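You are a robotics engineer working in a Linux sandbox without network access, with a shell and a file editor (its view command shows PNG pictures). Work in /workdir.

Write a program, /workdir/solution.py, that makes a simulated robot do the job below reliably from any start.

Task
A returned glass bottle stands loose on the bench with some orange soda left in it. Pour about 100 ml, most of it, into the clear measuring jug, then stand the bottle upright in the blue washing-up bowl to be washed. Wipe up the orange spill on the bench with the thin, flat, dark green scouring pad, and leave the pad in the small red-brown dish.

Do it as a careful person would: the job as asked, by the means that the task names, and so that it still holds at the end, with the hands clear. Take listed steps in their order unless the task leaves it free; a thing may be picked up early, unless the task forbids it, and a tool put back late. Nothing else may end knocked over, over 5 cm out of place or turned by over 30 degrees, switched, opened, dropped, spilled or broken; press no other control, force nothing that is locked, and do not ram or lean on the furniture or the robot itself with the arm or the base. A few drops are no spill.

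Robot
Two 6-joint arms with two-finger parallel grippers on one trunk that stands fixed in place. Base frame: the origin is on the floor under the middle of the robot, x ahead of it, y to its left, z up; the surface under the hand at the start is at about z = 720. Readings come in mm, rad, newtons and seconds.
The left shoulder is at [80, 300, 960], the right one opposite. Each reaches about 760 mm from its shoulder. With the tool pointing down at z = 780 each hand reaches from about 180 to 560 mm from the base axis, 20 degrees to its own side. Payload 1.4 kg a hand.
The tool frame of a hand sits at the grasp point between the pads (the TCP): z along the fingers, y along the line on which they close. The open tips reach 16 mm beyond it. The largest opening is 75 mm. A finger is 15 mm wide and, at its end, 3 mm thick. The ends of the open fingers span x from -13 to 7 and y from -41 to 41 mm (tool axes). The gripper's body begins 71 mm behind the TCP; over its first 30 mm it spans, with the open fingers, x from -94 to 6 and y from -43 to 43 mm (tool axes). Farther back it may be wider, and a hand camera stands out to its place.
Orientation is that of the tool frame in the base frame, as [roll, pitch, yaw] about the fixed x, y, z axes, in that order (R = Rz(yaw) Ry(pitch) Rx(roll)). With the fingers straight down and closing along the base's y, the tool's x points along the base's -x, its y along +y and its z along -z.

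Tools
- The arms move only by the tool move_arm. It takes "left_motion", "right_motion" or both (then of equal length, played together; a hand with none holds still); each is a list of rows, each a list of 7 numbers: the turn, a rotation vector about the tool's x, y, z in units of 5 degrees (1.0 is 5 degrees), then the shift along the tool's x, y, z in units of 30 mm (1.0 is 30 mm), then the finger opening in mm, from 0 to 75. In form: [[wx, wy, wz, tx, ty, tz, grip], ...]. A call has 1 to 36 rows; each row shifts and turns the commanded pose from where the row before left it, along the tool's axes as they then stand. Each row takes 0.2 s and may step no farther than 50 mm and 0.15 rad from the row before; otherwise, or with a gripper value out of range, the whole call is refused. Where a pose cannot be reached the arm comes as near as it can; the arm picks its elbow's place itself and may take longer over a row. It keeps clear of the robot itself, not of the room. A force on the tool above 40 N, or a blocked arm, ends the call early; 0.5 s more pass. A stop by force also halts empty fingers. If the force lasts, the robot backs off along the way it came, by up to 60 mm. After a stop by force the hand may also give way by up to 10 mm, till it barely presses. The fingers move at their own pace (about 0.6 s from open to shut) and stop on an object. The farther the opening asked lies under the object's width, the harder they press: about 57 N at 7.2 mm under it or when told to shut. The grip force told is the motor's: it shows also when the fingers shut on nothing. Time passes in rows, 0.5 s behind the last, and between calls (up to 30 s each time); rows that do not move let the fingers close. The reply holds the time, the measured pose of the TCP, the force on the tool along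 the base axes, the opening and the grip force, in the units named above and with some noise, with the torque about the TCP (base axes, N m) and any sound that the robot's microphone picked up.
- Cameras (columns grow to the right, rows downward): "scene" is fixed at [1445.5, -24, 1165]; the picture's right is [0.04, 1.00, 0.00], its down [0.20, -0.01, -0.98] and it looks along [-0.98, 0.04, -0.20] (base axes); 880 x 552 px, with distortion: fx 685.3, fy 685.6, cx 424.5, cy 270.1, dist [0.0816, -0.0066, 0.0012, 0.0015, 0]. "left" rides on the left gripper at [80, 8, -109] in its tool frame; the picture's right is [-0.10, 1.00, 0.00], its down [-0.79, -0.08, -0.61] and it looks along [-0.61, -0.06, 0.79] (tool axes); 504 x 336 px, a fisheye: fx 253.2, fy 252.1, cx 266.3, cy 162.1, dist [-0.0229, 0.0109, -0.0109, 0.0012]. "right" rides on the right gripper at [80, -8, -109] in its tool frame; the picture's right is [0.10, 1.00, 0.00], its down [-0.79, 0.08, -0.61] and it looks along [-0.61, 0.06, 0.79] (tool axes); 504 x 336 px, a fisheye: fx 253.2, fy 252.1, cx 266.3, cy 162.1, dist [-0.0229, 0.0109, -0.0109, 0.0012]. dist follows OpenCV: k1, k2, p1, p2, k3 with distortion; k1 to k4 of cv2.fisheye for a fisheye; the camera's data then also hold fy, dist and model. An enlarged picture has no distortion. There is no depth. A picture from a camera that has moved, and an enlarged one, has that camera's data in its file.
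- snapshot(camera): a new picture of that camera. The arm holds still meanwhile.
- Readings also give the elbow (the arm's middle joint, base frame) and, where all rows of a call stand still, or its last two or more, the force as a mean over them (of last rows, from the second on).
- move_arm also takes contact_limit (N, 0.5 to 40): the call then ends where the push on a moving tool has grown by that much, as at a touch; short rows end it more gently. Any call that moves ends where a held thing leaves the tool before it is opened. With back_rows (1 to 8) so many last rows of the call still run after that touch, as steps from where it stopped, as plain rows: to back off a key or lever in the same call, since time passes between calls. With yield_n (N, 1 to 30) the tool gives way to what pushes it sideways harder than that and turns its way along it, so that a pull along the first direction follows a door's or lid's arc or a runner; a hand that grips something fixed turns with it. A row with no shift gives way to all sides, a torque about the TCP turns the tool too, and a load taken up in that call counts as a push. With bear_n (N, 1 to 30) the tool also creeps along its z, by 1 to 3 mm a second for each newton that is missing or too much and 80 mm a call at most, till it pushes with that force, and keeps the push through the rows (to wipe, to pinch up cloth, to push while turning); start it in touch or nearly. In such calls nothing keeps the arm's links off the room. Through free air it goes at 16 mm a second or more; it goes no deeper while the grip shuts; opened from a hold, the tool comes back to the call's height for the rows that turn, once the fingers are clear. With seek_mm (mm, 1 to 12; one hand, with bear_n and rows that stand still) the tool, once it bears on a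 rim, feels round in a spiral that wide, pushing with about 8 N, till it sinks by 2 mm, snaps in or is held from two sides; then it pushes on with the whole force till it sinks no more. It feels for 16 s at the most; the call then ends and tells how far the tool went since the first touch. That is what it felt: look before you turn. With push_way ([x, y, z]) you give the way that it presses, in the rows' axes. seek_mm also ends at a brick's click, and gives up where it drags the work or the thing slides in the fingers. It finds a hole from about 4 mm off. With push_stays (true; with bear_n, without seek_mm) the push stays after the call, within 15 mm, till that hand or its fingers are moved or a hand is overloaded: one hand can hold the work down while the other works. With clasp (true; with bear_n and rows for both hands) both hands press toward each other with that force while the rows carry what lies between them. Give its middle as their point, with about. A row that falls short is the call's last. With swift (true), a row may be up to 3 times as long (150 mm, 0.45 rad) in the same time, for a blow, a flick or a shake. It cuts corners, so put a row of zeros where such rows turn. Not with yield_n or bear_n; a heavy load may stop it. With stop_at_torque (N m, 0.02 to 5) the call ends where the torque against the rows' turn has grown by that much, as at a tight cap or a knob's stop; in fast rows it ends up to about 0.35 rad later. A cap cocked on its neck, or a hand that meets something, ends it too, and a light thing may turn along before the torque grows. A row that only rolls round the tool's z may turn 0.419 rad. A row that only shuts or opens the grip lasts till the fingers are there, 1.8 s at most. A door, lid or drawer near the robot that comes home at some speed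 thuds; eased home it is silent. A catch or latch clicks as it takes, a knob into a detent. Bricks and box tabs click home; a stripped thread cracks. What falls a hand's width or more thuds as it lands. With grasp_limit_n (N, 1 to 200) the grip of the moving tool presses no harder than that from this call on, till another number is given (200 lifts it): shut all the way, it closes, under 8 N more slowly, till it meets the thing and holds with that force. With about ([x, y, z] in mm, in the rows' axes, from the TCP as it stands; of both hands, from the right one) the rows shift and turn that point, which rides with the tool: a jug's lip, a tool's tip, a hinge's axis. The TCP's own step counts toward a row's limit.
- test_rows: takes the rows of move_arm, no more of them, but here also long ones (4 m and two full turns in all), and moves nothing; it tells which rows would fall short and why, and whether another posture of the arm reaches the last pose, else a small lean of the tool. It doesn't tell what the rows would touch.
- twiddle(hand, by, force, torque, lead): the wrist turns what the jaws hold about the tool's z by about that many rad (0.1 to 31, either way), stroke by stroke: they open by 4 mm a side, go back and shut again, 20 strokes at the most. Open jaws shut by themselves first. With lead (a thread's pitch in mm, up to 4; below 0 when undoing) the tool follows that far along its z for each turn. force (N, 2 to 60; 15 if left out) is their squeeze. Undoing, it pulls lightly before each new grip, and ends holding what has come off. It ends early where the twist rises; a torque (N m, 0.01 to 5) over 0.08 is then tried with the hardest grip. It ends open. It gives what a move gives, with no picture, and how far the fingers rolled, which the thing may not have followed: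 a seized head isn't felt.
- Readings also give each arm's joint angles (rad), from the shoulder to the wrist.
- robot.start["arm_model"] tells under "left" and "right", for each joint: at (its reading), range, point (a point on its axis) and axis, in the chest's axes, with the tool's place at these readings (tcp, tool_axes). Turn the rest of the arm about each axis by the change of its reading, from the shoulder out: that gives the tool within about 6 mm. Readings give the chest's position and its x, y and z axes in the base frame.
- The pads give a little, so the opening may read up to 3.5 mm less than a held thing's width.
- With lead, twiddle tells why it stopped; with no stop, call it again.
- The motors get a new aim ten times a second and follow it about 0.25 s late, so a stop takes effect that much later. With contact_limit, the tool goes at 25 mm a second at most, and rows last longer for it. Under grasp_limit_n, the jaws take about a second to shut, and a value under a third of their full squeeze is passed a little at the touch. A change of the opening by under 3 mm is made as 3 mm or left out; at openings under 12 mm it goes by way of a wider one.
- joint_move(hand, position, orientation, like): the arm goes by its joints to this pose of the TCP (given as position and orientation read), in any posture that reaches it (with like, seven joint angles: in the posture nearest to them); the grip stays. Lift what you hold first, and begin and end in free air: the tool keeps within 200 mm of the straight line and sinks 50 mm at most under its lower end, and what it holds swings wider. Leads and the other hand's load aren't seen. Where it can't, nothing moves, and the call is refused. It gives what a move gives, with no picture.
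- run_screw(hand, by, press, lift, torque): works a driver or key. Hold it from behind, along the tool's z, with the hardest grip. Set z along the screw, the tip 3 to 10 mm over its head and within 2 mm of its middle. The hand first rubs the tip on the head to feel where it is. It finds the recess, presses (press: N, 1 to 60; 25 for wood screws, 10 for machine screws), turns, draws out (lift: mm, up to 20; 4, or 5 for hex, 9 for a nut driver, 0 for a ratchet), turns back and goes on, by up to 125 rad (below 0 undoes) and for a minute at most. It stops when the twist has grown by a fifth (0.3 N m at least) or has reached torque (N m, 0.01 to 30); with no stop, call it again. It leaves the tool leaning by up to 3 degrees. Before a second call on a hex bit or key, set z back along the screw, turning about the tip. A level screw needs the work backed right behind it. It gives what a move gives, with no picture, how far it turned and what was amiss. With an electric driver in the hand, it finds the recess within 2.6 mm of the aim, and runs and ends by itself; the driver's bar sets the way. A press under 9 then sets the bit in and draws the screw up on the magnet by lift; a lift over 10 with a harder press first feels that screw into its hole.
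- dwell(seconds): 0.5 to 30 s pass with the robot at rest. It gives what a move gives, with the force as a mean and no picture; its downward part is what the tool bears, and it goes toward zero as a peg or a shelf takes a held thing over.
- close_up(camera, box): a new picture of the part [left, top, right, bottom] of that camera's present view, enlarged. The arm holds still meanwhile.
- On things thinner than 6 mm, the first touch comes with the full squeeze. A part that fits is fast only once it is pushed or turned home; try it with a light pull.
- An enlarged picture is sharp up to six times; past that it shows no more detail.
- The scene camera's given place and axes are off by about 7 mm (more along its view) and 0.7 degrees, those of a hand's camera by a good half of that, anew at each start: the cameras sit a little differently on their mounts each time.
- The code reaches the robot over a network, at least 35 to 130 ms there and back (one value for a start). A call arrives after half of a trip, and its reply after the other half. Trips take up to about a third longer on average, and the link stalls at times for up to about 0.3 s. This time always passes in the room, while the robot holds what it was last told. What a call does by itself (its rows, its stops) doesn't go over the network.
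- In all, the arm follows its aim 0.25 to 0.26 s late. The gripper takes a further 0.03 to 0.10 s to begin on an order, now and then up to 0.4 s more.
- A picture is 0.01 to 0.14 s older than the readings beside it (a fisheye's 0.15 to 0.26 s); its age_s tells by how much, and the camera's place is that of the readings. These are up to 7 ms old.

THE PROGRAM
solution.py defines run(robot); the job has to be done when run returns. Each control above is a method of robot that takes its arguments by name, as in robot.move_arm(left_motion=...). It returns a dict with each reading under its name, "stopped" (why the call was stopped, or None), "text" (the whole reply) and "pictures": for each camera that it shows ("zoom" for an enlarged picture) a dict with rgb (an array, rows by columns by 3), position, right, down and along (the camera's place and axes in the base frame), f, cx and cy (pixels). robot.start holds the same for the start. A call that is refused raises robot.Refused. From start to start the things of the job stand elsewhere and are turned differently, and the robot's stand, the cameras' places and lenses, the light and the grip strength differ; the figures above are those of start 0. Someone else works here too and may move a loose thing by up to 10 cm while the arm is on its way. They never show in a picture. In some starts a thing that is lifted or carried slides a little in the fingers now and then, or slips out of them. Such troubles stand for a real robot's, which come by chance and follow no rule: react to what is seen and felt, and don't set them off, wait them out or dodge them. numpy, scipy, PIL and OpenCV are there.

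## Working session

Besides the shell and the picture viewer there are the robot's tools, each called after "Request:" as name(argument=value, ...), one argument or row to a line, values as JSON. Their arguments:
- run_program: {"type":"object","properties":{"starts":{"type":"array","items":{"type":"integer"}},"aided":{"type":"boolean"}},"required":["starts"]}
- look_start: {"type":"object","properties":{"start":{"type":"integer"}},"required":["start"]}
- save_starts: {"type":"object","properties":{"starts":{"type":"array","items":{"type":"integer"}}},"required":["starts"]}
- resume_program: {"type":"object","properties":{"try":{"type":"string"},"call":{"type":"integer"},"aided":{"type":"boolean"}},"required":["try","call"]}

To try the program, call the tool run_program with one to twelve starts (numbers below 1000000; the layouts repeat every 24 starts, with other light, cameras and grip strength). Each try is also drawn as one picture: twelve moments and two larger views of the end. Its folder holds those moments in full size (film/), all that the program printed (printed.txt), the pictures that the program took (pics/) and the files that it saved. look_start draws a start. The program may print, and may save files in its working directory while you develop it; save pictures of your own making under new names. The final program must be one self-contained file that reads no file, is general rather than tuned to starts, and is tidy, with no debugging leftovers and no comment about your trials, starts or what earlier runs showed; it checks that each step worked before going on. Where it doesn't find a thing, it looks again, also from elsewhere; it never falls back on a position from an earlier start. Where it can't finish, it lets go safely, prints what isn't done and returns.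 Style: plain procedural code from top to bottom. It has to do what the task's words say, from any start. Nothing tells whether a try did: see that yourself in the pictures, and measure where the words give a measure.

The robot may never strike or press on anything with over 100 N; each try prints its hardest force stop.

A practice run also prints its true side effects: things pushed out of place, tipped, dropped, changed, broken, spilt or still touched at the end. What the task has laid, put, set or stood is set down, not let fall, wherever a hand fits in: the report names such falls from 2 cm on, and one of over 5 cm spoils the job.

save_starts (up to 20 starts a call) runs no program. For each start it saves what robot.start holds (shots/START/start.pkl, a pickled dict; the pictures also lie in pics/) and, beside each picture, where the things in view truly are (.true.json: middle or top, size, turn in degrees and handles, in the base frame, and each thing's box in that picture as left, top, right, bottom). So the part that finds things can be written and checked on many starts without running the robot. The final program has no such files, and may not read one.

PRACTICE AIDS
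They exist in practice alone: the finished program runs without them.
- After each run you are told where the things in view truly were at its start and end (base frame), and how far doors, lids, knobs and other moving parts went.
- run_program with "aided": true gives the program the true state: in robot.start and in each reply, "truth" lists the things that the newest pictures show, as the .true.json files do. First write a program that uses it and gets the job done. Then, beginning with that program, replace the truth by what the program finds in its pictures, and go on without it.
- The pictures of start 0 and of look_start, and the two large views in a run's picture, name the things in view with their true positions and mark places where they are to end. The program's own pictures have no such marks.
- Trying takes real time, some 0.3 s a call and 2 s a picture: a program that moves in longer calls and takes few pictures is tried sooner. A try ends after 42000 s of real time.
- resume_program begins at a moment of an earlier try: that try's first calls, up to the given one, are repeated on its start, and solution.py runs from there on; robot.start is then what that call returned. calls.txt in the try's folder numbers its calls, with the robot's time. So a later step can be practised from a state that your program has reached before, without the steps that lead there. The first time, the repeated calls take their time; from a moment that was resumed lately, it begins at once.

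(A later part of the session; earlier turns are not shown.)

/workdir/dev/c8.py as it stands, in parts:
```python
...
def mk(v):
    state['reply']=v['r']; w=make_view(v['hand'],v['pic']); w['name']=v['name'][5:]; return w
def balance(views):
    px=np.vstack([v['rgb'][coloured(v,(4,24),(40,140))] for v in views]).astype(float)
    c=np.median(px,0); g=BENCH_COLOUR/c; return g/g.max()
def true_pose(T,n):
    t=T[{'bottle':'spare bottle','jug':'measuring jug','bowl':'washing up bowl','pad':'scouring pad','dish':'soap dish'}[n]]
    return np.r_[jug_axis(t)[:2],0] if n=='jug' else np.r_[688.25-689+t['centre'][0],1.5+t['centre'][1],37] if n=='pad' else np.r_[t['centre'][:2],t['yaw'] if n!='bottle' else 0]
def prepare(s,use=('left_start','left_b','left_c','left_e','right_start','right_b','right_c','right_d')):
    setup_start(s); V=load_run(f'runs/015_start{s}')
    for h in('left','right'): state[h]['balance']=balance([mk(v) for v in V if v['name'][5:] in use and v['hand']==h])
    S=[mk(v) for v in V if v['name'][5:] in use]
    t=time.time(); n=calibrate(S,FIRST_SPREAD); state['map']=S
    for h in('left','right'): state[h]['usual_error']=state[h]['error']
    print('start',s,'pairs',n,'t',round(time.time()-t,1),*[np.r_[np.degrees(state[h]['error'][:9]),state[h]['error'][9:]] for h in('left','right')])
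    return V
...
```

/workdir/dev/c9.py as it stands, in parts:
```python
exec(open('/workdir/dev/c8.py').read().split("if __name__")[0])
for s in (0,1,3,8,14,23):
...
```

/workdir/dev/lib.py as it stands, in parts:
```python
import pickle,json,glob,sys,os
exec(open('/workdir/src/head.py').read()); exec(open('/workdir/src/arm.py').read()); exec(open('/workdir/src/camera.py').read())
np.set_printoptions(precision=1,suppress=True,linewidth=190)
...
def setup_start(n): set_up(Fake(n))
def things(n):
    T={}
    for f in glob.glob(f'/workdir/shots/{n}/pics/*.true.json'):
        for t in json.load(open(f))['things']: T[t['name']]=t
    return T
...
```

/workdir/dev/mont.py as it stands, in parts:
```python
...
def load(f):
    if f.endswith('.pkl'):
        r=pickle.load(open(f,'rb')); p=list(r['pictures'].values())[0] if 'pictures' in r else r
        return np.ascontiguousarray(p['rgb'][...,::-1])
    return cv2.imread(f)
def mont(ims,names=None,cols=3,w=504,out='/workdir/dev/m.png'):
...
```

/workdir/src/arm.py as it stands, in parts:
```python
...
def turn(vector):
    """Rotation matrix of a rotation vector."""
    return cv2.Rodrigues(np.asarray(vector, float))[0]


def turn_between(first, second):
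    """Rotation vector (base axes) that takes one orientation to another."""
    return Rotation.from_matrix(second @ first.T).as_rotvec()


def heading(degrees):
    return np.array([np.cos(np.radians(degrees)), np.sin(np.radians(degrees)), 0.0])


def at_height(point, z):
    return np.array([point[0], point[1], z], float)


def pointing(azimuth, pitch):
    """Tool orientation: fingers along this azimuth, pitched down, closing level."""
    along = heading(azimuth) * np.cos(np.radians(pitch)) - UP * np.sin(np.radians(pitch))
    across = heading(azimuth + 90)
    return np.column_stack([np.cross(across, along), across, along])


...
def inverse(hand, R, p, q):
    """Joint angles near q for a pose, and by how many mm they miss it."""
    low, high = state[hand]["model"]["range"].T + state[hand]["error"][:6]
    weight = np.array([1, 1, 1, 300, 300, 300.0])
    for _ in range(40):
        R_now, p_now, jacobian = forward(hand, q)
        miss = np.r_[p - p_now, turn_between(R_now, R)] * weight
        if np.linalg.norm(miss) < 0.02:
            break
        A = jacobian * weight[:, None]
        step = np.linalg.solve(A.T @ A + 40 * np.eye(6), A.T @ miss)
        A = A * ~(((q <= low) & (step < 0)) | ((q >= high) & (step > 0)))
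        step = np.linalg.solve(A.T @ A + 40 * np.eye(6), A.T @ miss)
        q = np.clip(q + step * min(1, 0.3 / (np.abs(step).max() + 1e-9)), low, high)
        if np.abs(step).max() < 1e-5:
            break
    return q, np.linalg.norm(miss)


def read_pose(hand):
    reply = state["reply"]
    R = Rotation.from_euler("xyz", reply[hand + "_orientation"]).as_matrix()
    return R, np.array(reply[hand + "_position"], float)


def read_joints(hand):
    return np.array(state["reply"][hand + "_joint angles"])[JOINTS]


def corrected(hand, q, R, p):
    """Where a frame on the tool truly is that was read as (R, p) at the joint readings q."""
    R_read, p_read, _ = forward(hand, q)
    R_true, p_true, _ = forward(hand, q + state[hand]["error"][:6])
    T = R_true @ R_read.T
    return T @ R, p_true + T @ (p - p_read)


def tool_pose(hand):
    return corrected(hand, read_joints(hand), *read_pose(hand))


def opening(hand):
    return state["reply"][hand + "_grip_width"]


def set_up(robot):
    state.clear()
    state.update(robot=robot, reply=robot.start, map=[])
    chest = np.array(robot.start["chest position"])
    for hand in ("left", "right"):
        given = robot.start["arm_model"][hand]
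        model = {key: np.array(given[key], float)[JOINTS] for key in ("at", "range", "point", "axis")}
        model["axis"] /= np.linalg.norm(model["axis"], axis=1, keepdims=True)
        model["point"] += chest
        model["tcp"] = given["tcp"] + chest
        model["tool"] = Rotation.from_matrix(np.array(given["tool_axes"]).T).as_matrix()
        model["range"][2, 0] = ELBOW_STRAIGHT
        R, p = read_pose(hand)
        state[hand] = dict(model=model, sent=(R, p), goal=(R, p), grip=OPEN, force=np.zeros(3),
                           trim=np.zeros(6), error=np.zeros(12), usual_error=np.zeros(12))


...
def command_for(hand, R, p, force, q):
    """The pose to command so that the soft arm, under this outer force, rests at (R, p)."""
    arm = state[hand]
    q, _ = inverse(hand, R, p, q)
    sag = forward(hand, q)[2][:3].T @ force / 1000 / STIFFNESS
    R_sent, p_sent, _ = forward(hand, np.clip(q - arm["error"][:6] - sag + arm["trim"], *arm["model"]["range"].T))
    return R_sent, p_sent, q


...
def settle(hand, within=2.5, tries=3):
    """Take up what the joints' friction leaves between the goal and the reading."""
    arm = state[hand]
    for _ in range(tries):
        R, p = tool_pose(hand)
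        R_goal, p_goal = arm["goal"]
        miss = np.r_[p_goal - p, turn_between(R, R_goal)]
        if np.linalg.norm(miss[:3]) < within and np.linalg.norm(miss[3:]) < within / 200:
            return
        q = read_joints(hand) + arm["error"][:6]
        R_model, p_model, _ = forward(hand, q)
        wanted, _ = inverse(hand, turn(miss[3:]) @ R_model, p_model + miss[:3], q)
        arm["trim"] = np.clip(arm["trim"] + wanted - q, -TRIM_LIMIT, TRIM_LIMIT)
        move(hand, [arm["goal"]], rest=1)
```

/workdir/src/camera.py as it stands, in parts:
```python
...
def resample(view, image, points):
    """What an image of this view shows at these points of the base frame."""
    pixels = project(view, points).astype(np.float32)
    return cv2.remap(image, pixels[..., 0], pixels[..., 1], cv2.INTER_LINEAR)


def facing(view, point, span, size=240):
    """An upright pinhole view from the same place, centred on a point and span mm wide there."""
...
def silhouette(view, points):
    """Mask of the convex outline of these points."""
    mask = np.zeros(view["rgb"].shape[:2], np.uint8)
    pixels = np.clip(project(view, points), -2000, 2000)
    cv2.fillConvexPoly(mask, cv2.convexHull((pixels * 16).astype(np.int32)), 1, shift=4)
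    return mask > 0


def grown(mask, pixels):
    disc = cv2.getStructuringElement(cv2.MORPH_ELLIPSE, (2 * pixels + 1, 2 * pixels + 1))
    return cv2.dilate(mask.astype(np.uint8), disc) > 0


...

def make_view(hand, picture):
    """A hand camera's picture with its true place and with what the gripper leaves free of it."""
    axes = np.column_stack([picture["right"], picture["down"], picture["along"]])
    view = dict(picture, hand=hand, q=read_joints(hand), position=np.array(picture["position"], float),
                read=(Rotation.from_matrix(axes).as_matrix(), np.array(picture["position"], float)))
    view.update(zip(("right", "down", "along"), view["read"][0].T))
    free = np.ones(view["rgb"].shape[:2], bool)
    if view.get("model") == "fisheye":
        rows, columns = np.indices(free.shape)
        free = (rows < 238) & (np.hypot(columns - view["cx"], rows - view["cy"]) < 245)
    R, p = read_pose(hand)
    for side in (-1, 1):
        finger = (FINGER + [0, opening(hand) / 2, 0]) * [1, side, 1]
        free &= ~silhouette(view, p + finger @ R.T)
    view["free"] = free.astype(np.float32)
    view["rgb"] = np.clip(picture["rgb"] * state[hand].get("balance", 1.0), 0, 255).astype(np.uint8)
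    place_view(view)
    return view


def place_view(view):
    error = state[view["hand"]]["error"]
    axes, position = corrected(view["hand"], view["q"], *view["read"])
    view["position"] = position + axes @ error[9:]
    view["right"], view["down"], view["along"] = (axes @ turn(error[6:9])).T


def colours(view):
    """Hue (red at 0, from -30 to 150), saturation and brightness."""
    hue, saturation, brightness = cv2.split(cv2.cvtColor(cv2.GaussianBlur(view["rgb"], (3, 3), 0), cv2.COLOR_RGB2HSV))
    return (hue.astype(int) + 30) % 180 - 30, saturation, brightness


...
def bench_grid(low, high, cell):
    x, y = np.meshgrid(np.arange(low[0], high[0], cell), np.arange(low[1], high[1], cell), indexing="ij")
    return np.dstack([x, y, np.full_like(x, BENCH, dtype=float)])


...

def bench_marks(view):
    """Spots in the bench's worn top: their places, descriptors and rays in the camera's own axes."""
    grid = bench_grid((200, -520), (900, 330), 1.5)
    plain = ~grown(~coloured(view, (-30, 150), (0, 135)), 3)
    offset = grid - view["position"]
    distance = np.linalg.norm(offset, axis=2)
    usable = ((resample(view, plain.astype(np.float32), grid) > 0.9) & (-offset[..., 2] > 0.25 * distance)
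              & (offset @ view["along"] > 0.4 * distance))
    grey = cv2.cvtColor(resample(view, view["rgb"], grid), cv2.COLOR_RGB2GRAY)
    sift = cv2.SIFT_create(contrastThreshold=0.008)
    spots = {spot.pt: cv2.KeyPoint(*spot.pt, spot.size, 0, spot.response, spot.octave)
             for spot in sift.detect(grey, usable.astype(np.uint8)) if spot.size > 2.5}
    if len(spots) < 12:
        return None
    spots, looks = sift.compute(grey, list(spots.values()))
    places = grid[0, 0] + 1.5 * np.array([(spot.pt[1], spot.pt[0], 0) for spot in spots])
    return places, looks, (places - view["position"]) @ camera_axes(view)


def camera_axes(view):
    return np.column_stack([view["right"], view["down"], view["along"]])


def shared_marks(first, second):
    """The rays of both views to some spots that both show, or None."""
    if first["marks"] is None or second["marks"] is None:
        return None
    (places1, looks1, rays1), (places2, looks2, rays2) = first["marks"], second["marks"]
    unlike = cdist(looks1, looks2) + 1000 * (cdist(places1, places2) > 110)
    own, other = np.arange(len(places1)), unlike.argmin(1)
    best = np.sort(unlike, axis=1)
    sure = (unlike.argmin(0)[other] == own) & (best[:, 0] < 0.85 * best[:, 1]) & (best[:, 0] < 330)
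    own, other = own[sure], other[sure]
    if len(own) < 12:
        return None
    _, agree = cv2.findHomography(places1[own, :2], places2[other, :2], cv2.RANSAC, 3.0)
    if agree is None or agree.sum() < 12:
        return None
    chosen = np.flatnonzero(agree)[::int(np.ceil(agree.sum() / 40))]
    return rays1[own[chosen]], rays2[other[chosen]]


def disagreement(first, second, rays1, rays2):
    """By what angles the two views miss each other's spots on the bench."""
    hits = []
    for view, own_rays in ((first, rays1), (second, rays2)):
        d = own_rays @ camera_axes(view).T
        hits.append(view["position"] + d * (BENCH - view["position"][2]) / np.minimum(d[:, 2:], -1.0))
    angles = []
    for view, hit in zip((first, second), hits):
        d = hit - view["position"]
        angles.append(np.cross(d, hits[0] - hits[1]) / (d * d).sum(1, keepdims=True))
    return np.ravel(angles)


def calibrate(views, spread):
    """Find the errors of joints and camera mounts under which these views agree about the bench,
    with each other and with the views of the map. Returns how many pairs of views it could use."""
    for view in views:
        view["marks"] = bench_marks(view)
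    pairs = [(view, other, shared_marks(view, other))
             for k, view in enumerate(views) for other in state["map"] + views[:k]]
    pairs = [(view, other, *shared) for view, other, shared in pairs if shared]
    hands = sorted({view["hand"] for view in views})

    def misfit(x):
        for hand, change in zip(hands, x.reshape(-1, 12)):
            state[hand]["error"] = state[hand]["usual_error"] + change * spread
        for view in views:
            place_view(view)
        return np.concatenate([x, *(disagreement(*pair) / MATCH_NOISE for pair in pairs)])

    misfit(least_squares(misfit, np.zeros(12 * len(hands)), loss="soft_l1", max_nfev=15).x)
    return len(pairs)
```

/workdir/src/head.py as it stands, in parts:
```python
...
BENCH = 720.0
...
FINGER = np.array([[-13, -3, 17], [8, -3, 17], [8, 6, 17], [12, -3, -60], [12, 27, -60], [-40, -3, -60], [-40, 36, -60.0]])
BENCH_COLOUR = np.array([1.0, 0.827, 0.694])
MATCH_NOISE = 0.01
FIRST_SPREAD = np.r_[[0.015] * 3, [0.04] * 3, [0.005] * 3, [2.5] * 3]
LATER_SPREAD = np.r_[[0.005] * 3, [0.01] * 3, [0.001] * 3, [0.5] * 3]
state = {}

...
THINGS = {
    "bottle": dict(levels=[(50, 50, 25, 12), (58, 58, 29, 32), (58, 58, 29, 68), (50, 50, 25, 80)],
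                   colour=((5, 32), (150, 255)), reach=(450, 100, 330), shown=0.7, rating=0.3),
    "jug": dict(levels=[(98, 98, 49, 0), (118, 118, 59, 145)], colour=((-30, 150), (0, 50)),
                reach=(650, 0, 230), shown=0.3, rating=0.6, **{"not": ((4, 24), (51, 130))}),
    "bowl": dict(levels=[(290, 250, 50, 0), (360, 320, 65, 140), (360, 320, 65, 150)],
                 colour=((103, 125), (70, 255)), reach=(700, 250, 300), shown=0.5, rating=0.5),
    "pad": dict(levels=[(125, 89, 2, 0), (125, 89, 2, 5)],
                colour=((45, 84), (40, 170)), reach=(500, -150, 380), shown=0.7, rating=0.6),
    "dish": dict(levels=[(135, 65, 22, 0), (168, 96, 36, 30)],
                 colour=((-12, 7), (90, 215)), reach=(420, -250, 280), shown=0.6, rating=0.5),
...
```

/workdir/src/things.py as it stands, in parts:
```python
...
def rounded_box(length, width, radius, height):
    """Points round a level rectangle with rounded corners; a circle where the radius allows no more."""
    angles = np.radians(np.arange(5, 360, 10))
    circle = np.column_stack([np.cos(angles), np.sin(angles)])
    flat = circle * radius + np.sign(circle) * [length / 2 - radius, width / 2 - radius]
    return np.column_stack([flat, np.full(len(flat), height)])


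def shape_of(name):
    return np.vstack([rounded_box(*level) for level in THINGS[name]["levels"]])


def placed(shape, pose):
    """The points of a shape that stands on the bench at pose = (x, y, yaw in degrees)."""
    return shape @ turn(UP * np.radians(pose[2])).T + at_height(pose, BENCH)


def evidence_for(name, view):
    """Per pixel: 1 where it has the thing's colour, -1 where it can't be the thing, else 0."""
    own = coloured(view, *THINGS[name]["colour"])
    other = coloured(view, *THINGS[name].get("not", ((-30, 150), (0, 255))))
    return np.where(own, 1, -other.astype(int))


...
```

View /workdir/dev/m.png

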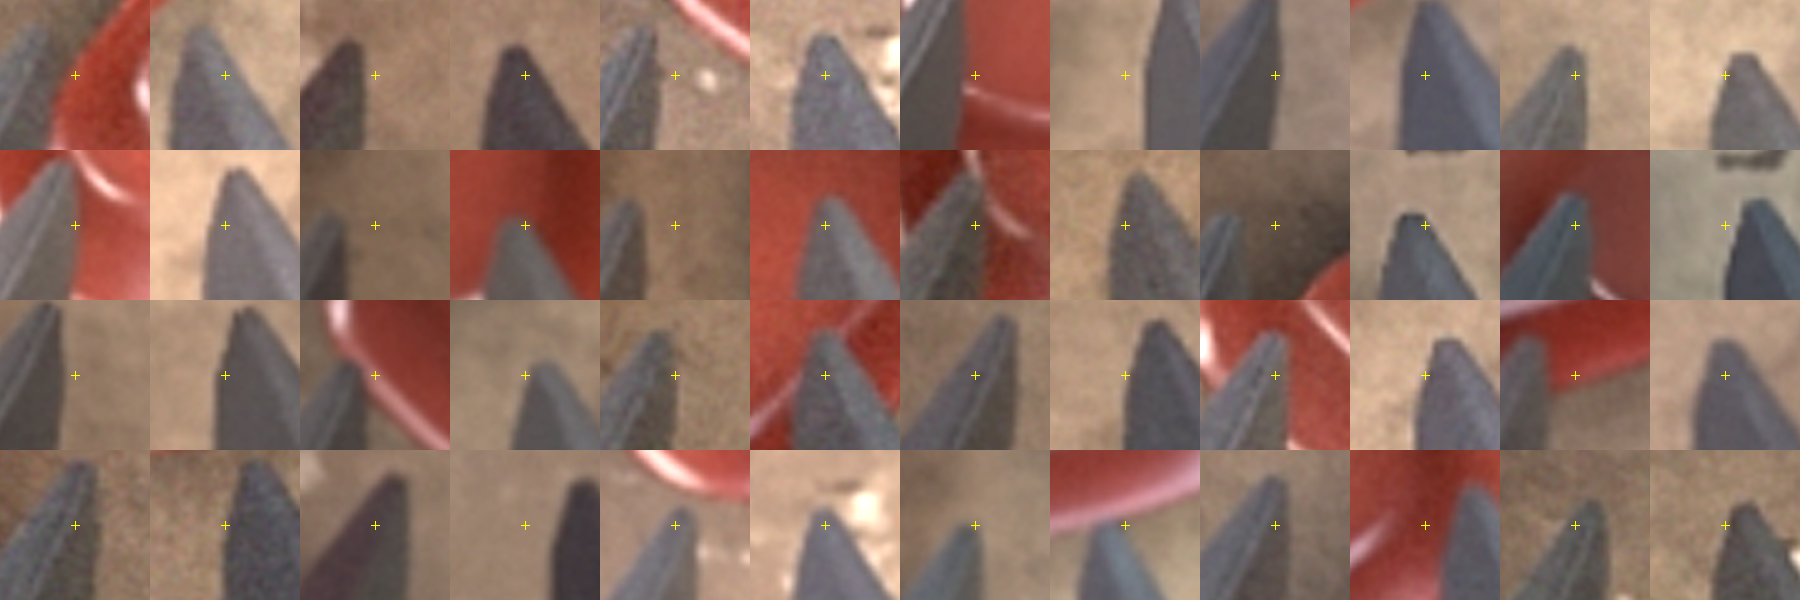

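```bash
cd /workdir
python3 - <<'E'
s=open('src/arm.py').read()
a=s.index('def corrected('); b=s.index('def opening(')
s=s[:a]+'''def tool_pose(hand):
    """Where the tool truly is: the reading, and the error that the hand's last picture showed."""
    R, p = read_pose(hand)
    return R @ turn(state[hand]["error"][:3]), p + state[hand]["error"][3:]


'''+s[b:]
s=s.replace('''["range"].T + state[hand]["error"][:6]''','''["range"].T''')
s=s.replace("error=np.zeros(12), usual_error=np.zeros(12))","error=np.zeros(6), balance=1.0)")
s=s.replace('''    q, _ = inverse(hand, R, p, q)
    sag''','''    q, _ = inverse(hand, R @ turn(-arm["error"][:3]), p - arm["error"][3:], q)
    sag''')
s=s.replace('q - arm["error"][:6] - sag','q - sag')
s=s.replace('''q = read_joints(hand) + arm["error"][:6]''','q = read_joints(hand)')
open('src/arm.py','w').write(s)
s=open('src/camera.py').read()
a=s.index('def make_view('); b=s.index('def colours(')
s=s[:a]+'''def make_view(hand, picture):
    """A hand camera's picture with its true place and with what the gripper leaves free of it."""
    R, p = read_pose(hand)
    free = np.ones(picture["rgb"].shape[:2], bool)
    if picture.get("model") == "fisheye":
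        rows, columns = np.indices(free.shape)
        free = (rows < 238) & (np.hypot(columns - picture["cx"], rows - picture["cy"]) < 245)
    for side in (-1, 1):
        finger = (FINGER + [0, opening(hand) / 2, 0]) * [1, side, 1]
        free &= ~silhouette(picture, p + finger @ R.T)
    view = dict(picture, hand=hand, tool=(R, p), free=free.astype(np.float32),
                rgb=np.clip(picture["rgb"] * state[hand]["balance"], 0, 255).astype(np.uint8),
                mount=(R.T @ Rotation.from_matrix(camera_axes(picture)).as_matrix(), R.T @ (picture["position"] - p)))
    place_view(view, state[hand]["error"])
    return view


def camera_axes(view):
    return np.column_stack([view["right"], view["down"], view["along"]])


def place_view(view, error):
    """Set a view's place for this error of the tool's reading: a turn in its own axes and a shift."""
    R = view["tool"][0] @ turn(error[:3])
    view["position"] = view["tool"][1] + error[3:] + R @ view["mount"][1]
    view["right"], view["down"], view["along"] = (R @ view["mount"][0]).T
    view["error"] = error


'''+s[b:]
a=s.index('def camera_axes(',s.index('def bench_marks')); b=s.index('def shared_marks')
s=s[:a]+s[b:]
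a=s.index('def disagreement(')
s=s[:a]+'''def disagreement(first, second, rays1, rays2):
    """By what angles the two views miss each other's spots on the bench."""
    d1, d2 = rays1 @ camera_axes(first).T, rays2 @ camera_axes(second).T
    d1 *= (BENCH - first["position"][2]) / np.minimum(d1[:, 2:], -1.0)
    d2 *= (BENCH - second["position"][2]) / np.minimum(d2[:, 2:], -1.0)
    gap = first["position"] + d1 - second["position"] - d2
    squares = [(d * d).sum(1, keepdims=True) for d in (d1, d2)]
    return np.ravel([(gap - d * (gap * d).sum(1, keepdims=True) / square) / np.sqrt(square)
                     for d, square in zip((d1, d2), squares)])


def calibrate(views, spread):
    """Place these views so that they agree about the bench's top, with each other and with the map.
    The hands take over the errors found. Returns how many pairs of views there were to go by."""
    for view in views:
        view["marks"] = bench_marks(view)
    pairs = [(view, other, shared_marks(view, other))
             for k, view in enumerate(views) for other in state["map"] + views[:k]]
    pairs = [(view, other, *shared) for view, other, shared in pairs if shared]
    expected = np.array([view["error"] for view in views])

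    def misfit(x):
        for view, error in zip(views, expected + x.reshape(-1, 6) * spread):
            place_view(view, error)
        return np.concatenate([x, *(np.arcsinh(disagreement(*pair) / MATCH_NOISE) for pair in pairs)])

    misfit(least_squares(misfit, np.zeros(expected.size), max_nfev=25).x)
    for view in views:
        state[view["hand"]]["error"] = view["error"]
    return len(pairs)
'''
open('src/camera.py','w').write(s)
s=open('src/head.py').read()
a=s.index('MATCH_NOISE'); b=s.index('state = {}')
s=s[:a]+'''MATCH_NOISE = 0.004
FIRST_SPREAD = np.array([0.08, 0.08, 0.08, 10, 10, 10])
LATER_SPREAD = np.array([0.02, 0.02, 0.02, 6, 6, 6])
'''+s[b:]
open('src/head.py','w').write(s)
s=open('dev/c8.py').read()
s=s.replace("    for h in('left','right'): state[h]['usual_error']=state[h]['error']\n","").replace("np.r_[np.degrees(state[h]['error'][:9]),state[h]['error'][9:]]","np.r_[np.degrees(state[h]['error'][:3]),state[h]['error'][3:]]")
open('dev/c8.py','w').write(s)
E
cat > dev/c11.py <<'E'
exec(open('/workdir/dev/c8.py').read().split("if __name__")[0])
data={n:[] for n in THINGS}
use={'bottle':'left_a left_b left_c left_f left_h left_i right_a right_c right_f','pad':'right_a right_c right_d right_g right_e','dish':'right_a right_b right_i right_start left_e','jug':'right_c right_d right_f right_g','bowl':'left_c left_d left_e left_f left_g'}
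for s in (0,1,3,8,14,23):
    V=prepare(s); T=things(s); P=pickle.load(open(f'dev/true{s}.pkl','rb')); E=[]
    for v,(A,c) in zip(V,P):
        w=mk(v); calibrate([w],LATER_SPREAD); E.append(np.r_[np.degrees(turn_between(A,camera_axes(w))),w['position']-c])
        w.update(position=c,right=A[:,0],down=A[:,1],along=A[:,2])
        for n in use:
            if w['name'] in use[n].split():
                tp=true_pose(T,n); sh=shape_of(n); r=np.linalg.norm(sh-sh.mean(0),axis=1).max()
                near=facing(w,at_height(tp,720+sh[:,2].mean()),3.6*r); data[n].append((near,evidence_for(n,near),tp,s,w['name']))
    E=np.array(E); print('   vs true: mean',E.mean(0),'sd',np.round(E.std(0),2).tolist())
pickle.dump(data,open('dev/shapedata.pkl','wb'))
E
time python3 dev/c11.py
cat > dev/c12.py <<'E'
exec(open('/workdir/dev/c8.py').read().split("if __name__")[0])
data=pickle.load(open('dev/shapedata.pkl','rb')); ims=[]
for n,D in data.items():
    L=np.array(THINGS[n]['levels'],float); rnd=n in('bottle','jug')
    def mkl(L):
        L=L.copy()
        if rnd: L[:,1]=L[:,0]; L[:,2]=L[:,0]/2
        return L
    def score(L):
        sh=np.vstack([rounded_box(*l) for l in mkl(L)]); return sum(e[silhouette(v,placed(sh,tp))].sum() for v,e,tp,*_ in D)
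    best=score(L)
    for step in(8,4,2,1):
        for it in range(6):
            ch=False
            for i in range(len(L)):
                for j in([0] if rnd else [0,1,2])+([3] if n in('bottle',) else []):
                    for d in(step,-step):
                        M=L.copy(); M[i,j]+=d
                        if M[i,2]<0: continue
                        sc=score(M)
                        if sc>best: L,best,ch=M,sc,True
            if not ch: break
    print(n,mkl(L).tolist())
    sh=np.vstack([rounded_box(*l) for l in mkl(L)])
    for v,e,tp,s,nm in D[::max(1,len(D)//8)][:8]:
        im=np.ascontiguousarray(v['rgb'][...,::-1]); 
        cv2.drawContours(im,cv2.findContours((e>0).astype(np.uint8),cv2.RETR_LIST,1)[0],-1,(255,255,255),1)
        cv2.drawContours(im,cv2.findContours(silhouette(v,placed(sh,tp)).astype(np.uint8),0,1)[0],-1,(0,255,255),1); ims.append(im)
mont(ims,None,8,220)
E
python3 dev/c12.py
```

```text
start 0 pairs 28 t 2.4 [ 1.1  1.9  0.4  1.9  4.7 -6. ] [-1.3  3.1 -0.2 -3.1  1.2 -3.6]
   vs true: mean [-0.   0.   0.4  2.4 -5.4  0.5] sd [0.04, 0.06, 0.09, 2.12, 0.78, 0.4]
start 1 pairs 26 t 2.0 [ 2.9 -1.4  0.4 -0.8  3.9  0.6] [ 1.1  3.9  3.9  0.7 -1.7 -5.7]
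   vs true: mean [-0.   0.   0.7  5.9  0.9  1.4] sd [0.07, 0.09, 0.11, 3.2, 1.42, 0.91]
start 3 pairs 27 t 1.8 [-0.1  1.4  1.9 -4.9 -1.8 -0.2] [ 0.8  2.  -0.3  1.6 -0.2 -3.7]
   vs true: mean [-0.  -0.  -1.9 -0.8 -2.2  0.2] sd [0.07, 0.09, 0.08, 8.74, 3.02, 0.62]
start 8 pairs 26 t 2.1 [ 0.6  0.6 -0.1 -0.1  2.5  6.5] [ -2.    6.   -0.5  -4.7   0.4 -18.4]
   vs true: mean [-0.  -0.   0.1  1.   0.4  1.4] sd [0.07, 0.07, 0.04, 1.02, 1.72, 0.69]
start 14 pairs 26 t 2.1 [-1.8  0.4 -0.6 -1.  -0.9  1.6] [ 0.6  3.4 -3.8 -3.8 -0.7 -5.8]
   vs true: mean [ 0.  -0.  -0.9  3.1 -0.8 -0.8] sd [0.09, 0.1, 0.06, 4.19, 1.05, 0.66]
start 23 pairs 28 t 2.1 [ 1.2  2.3 -0.7  2.4  6.6 -4.9] [-3.2  2.3 -1.1 -2.6 -1.  -7.1]
   vs true: mean [0.1 0.1 0.  0.9 2.7 1.6] sd [0.25, 0.51, 0.32, 0.9, 3.0, 1.4]
bottle [[46.0, 46.0, 23.0, 10.0], [53.0, 53.0, 26.5, 43.0], [50.0, 50.0, 25.0, 72.0], [51.0, 51.0, 25.5, 81.0]]
jug [[91.0, 91.0, 45.5, 0.0], [129.0, 129.0, 64.5, 145.0]]
bowl [[236.0, 236.0, 52.0, 0.0], [332.0, 304.0, 81.0, 140.0], [368.0, 280.0, 81.0, 150.0]]
pad [[124.0, 88.0, 13.0, 0.0], [121.0, 89.0, 0.0, 5.0]]
dish [[118.0, 63.0, 34.0, 0.0], [167.0, 93.0, 41.0, 30.0]]
real	0m44.959s
user	0m51.247s
sys	0m3.654s
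```

View /workdir/dev/m.png

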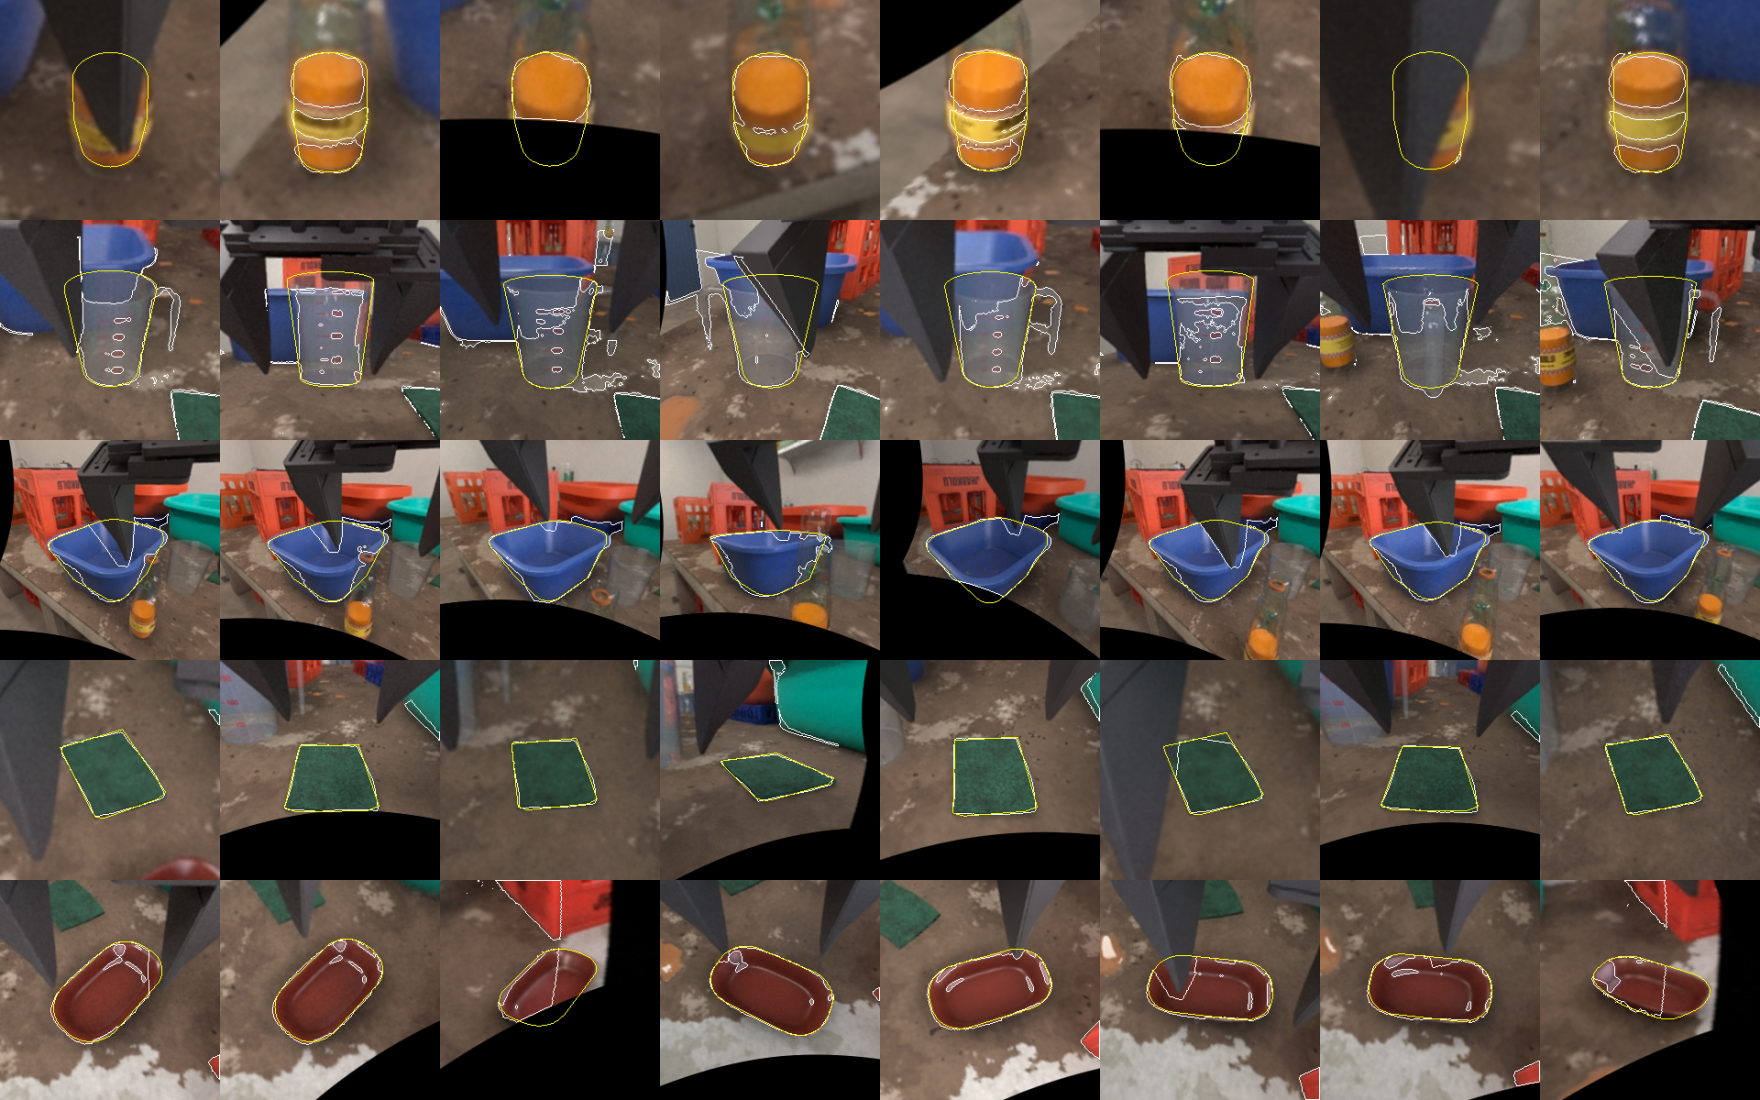

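```bash
cd /workdir; python3 - <<'E'
s=open('src/head.py').read()
s=s.replace("[(50, 50, 25, 12), (58, 58, 29, 32), (58, 58, 29, 68), (50, 50, 25, 80)]","[(47, 47, 23.5, 10), (53, 53, 26.5, 40), (51, 51, 25.5, 81)]")
s=s.replace("[(98, 98, 49, 0), (118, 118, 59, 145)]","[(94, 94, 47, 0), (122, 122, 61, 145)]")
s=s.replace("[(290, 250, 50, 0), (360, 320, 65, 140), (360, 320, 65, 150)]","[(250, 220, 50, 0), (345, 300, 75, 150)]")
s=s.replace("[(125, 89, 2, 0), (125, 89, 2, 5)]","[(123, 88, 2, 0), (123, 88, 2, 5)]")
s=s.replace("[(135, 65, 22, 0), (168, 96, 36, 30)]","[(120, 62, 28, 0), (167, 94, 40, 30)]")
open('src/head.py','w').write(s)
E
cat > dev/c13.py <<'E'
exec(open('/workdir/dev/c8.py').read().split("if __name__")[0])
def dist_box(p,t):
    d=(p-np.array(t['centre']))@np.column_stack([heading(t['yaw']),heading(t['yaw']+90)]); e=np.abs(d)-np.array(t['size'][:2])/2
    return np.linalg.norm(np.maximum(e,0))
for s in range(24):
    setup_start(s); T=things(s); D=at_height(T['soap dish']['centre'],745); y=T['soap dish']['yaw']; cr=T['clean bottle crate']
    out=[]
    for az in sorted([(y+180)%360-180,y%360-180]):
        if abs(az)>135: continue
        o=[]
        for pitch in(50,65,88):
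            R=pointing(az,pitch); q,m=inverse('right',R,D,np.array([0,.6,1.8,.6,1.57,np.radians(-az)*0.7]))
            o.append(f"{m:.0f}/{dist_box(D+R@[100,0,-115],cr):.0f}/{dist_box(D+R@[0,0,-200],cr):.0f}")
        out.append(f"az {az:.0f}: "+' '.join(o))
    print(s,D[:2],'crate',round(dist_box(D,cr)),' || '.join(out), cr['size'] if s==0 else '')
E
python3 dev/c13.py; python3 dev/c8.py 0 1 23 | grep -E "start |left_[cdef]" | cut -c1-150
```

```text
0 [ 460. -299.] crate 163 az -39: 0/230/215 0/222/189 0/200/163 [433.0, 296.0, 350.0]
1 [ 409. -170.] crate 157 az -119: 131/299/278 101/288/235 62/254/163 || az 61: 0/55/66 0/61/90 0/79/151 
2 [ 408. -301.] crate 167 az -34: 0/278/260 0/269/224 0/239/171 
3 [ 470. -327.] crate 147 az -87: 0/273/253 0/263/214 0/231/152 || az 93: 0/75/85 0/80/104 0/95/143 
4 [ 404. -296.] crate 142 az 38: 0/78/82 0/80/90 0/86/136 
5 [ 337. -232.] crate 203 az -7: 0/279/266 0/272/240 0/252/205 
6 [ 432. -340.] crate 113 az -2: 0/127/116 0/122/98 0/104/109 
7 [ 460. -249.] crate 158 az 12: 0/146/140 0/143/133 0/134/155 
8 [ 471. -253.] crate 159 az -76: 0/292/271 0/281/231 0/248/164 || az 104: 0/90/96 0/93/108 0/102/154 
9 [ 443. -346.] crate 115 az -3: 0/119/108 0/113/92 0/97/111 
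10 [ 542. -290.] crate 175 az -119: 62/319/297 31/308/255 0/274/181 || az 61: 0/45/64 0/55/101 0/85/169 
11 [ 509. -320.] crate 131 az -122: 60/276/254 28/265/211 0/230/137 || az 58: 0/0/17 0/8/56 0/39/124 
12 [ 358. -291.] crate 142 az -53: 0/281/260 0/270/218 0/236/148 || az 127: 82/81/78 48/80/85 3/79/136 
13 [ 426. -297.] crate 148 az -46: 0/248/230 0/239/197 0/211/151 || az 134: 110/156/150 79/153/139 39/144/145 
14 [ 445. -231.] crate 171 az -22: 0/243/228 0/235/201 0/212/172 
15 [ 318. -239.] crate 200 az -63: 0/349/327 0/337/283 0/302/207 || az 117: 18/63/80 0/71/119 0/101/193 
16 [ 442. -310.] crate 144 az -51: 0/241/223 0/231/190 0/204/146 || az 129: 100/151/147 69/149/139 29/143/142 
17 [ 430. -362.] crate 95 az -65: 0/207/188 0/197/150 0/166/98 || az 115: 79/79/80 47/79/83 5/82/92 
18 [ 395. -210.] crate 187 az -55: 0/324/304 0/314/262 0/280/193 || az 125: 31/101/104 0/102/124 0/114/181 
19 [ 415. -177.] crate 150 az -35: 0/261/243 0/252/207 0/222/154 
20 [ 408. -302.] crate 166 az -69: 0/310/289 0/299/246 0/265/172 || az 111: 35/63/68 0/65/94 0/81/160 
21 [ 426. -258.] crate 141 az -71: 0/282/261 0/271/219 0/237/147 || az 109: 3/61/65 0/63/77 0/69/135 
22 [ 490. -269.] crate 205 az -45: 0/271/257 0/263/232 0/242/206 || az 135: 103/228/222 72/225/210 34/215/204 
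23 [ 356. -267.] crate 206 az -42: 0/341/321 0/331/280 0/298/212 
start 0 pairs 28 t 2.3 [ 1.1  1.9  0.4  1.9  4.7 -6. ] [-1.3  3.1 -0.2 -3.1  1.2 -3.6]
  left_start  8 pad 7,-8,-1d r0.82
  right_start 8 bottle -1,-5 r0.51 | dish 2,-4,-1d r0.91
  left_c      8 bottle 1,-3 r0.83 | jug 14,-13 r0.65 | bowl -1,-8,2d r0.77 | dish 4,-6,0d r0.75
  left_d      8 bowl -2,-7,-0d r0.88 | pad 5,-6,-3d r0.83
  left_e      8 bowl -6,-0,0d r0.88 | pad 5,-5,-2d r0.86 | dish 4,-4,1d r0.77
  left_f      8 bottle 2,-4 r0.78 | jug 13,-11 r0.70 | bowl 1,-6,3d r0.70 | pad 6,-7,-2d r0.83 | dish 3,-5,3d r0.72
start 1 pairs 26 t 1.9 [ 2.9 -1.4  0.4 -0.8  3.9  0.6] [ 1.1  3.9  3.9  0.7 -1.7 -5.7]
  left_start  6 bottle 3,2 r0.70 | dish 10,-1,6d r0.51
  right_start 8 jug 7,1 r0.92
  left_c      8 jug 11,3 r0.86 | bowl -3,20,88d r0.85 | pad 10,1,-1d r0.84
  left_d      7 jug 12,3 r0.81 | bowl -3,2,0d r0.81 | pad 10,2,0d r0.84
  left_e      7 jug 9,4 r0.73 | bowl 21,-20,14d r0.90 | pad 9,2,1d r0.89
  left_f      8 jug 13,2 r0.84 | bowl 8,1,7d r0.79 | pad 9,1,-2d r0.82 | dish 71,-324,58d r0.63
start 23 pairs 28 t 2.1 [ 1.2  2.3 -0.7  2.4  6.6 -4.9] [-3.2  2.3 -1.1 -2.6 -1.  -7.1]
  left_start  8 bottle 3,-1 r0.77
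  right_start 8 bottle -0,2 r0.64 | dish 1,1,4d r0.81
  left_c      8 bottle 3,0 r0.93 | jug 12,-6 r0.83 | bowl -3,-1,0d r0.86 | dish 5,1,-1d r0.68
  left_d      7 bottle 1,2 r0.86 | jug 8,-5 r0.81 | bowl -6,2,0d r0.90
  left_e      8 bottle 1,2 r0.85 | bowl -2,-4,2d r0.85
  left_f      8 bottle 1,3 r0.80 | bowl 4,-7,4d r0.93 | pad 2,0,1d r0.88 | dish -2,3,7d r0.82
```

```bash
cd /workdir; cat > dev/c14.py <<'E'
exec(open('/workdir/dev/c8.py').read().split("if __name__")[0])
ims=[]
for s in (0,3,8,10,11,21,24,38,31,33):
    setup_start(s); pic=state['robot'].start['pictures']['right']; w=make_view('right',pic); state['right']['balance']=balance([w]); w=make_view('right',pic)
    c=at_height(things(s)['scouring pad']['centre'],720)+[-184,120,0]
    g=bench_grid(c[:2]-100,c[:2]+100,1); o=dict(rgb=resample(w,w['rgb'],g)[::-1,::-1].copy())
    H,S,V=colours(o); m=(S>115)&(H>7)
    print(s,'spill H',np.percentile(H[m],[5,50,95]),'S',np.percentile(S[m],[5,50,95]),'V',np.percentile(V[m],[5,50,95]),'area',m.sum(),'bench S',np.percentile(S[~grown(m,5)],[5,50,99]),'V',np.median(V[~m]))
    ims.append(np.vstack([o['rgb'][...,::-1],cv2.cvtColor(cv2.convertScaleAbs(S,alpha=1.4),cv2.COLOR_GRAY2BGR)]))
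mont(ims,None,10,170)
E
python3 dev/c14.py
```

```text
0 spill H [12. 12. 13.] S [120. 139. 145.] V [179. 194. 207.] area 4069 bench S [16. 74. 82.] V 131.0
3 spill H [12. 12. 13.] S [119. 135. 144.] V [157. 173. 183.] area 4019 bench S [10. 79. 87.] V 116.0
8 spill H [11. 12. 12.] S [117. 127. 139.] V [146. 158. 168.] area 2832 bench S [16. 77. 92.] V 112.0
10 spill H [12. 13. 13.] S [117. 129. 140.] V [149. 162. 172.] area 1587 bench S [13. 77. 85.] V 105.0
11 spill H [12. 12. 13.] S [117. 131. 143.] V [133. 149. 159.] area 1864 bench S [12. 77. 84.] V 103.0
21 spill H [12. 12. 13.] S [117. 129. 139.] V [158. 181. 194.] area 1680 bench S [23. 78. 86.] V 126.0
24 spill H [12. 12. 13.] S [120. 142. 148.] V [137. 150. 159.] area 4758 bench S [ 9. 76. 86.] V 97.5
38 spill H [10. 11. 12.] S [118. 130. 141.] V [101. 110. 118.] area 2902 bench S [16. 73. 89.] V 79.0
31 spill H [12. 12. 13.] S [117. 125. 134.] V [115. 123. 132.] area 1970 bench S [20. 73. 87.] V 81.0
33 spill H [11. 12. 13.] S [119. 141. 149.] V [132. 148. 158.] area 4004 bench S [24. 77. 83.] V 99.0
```

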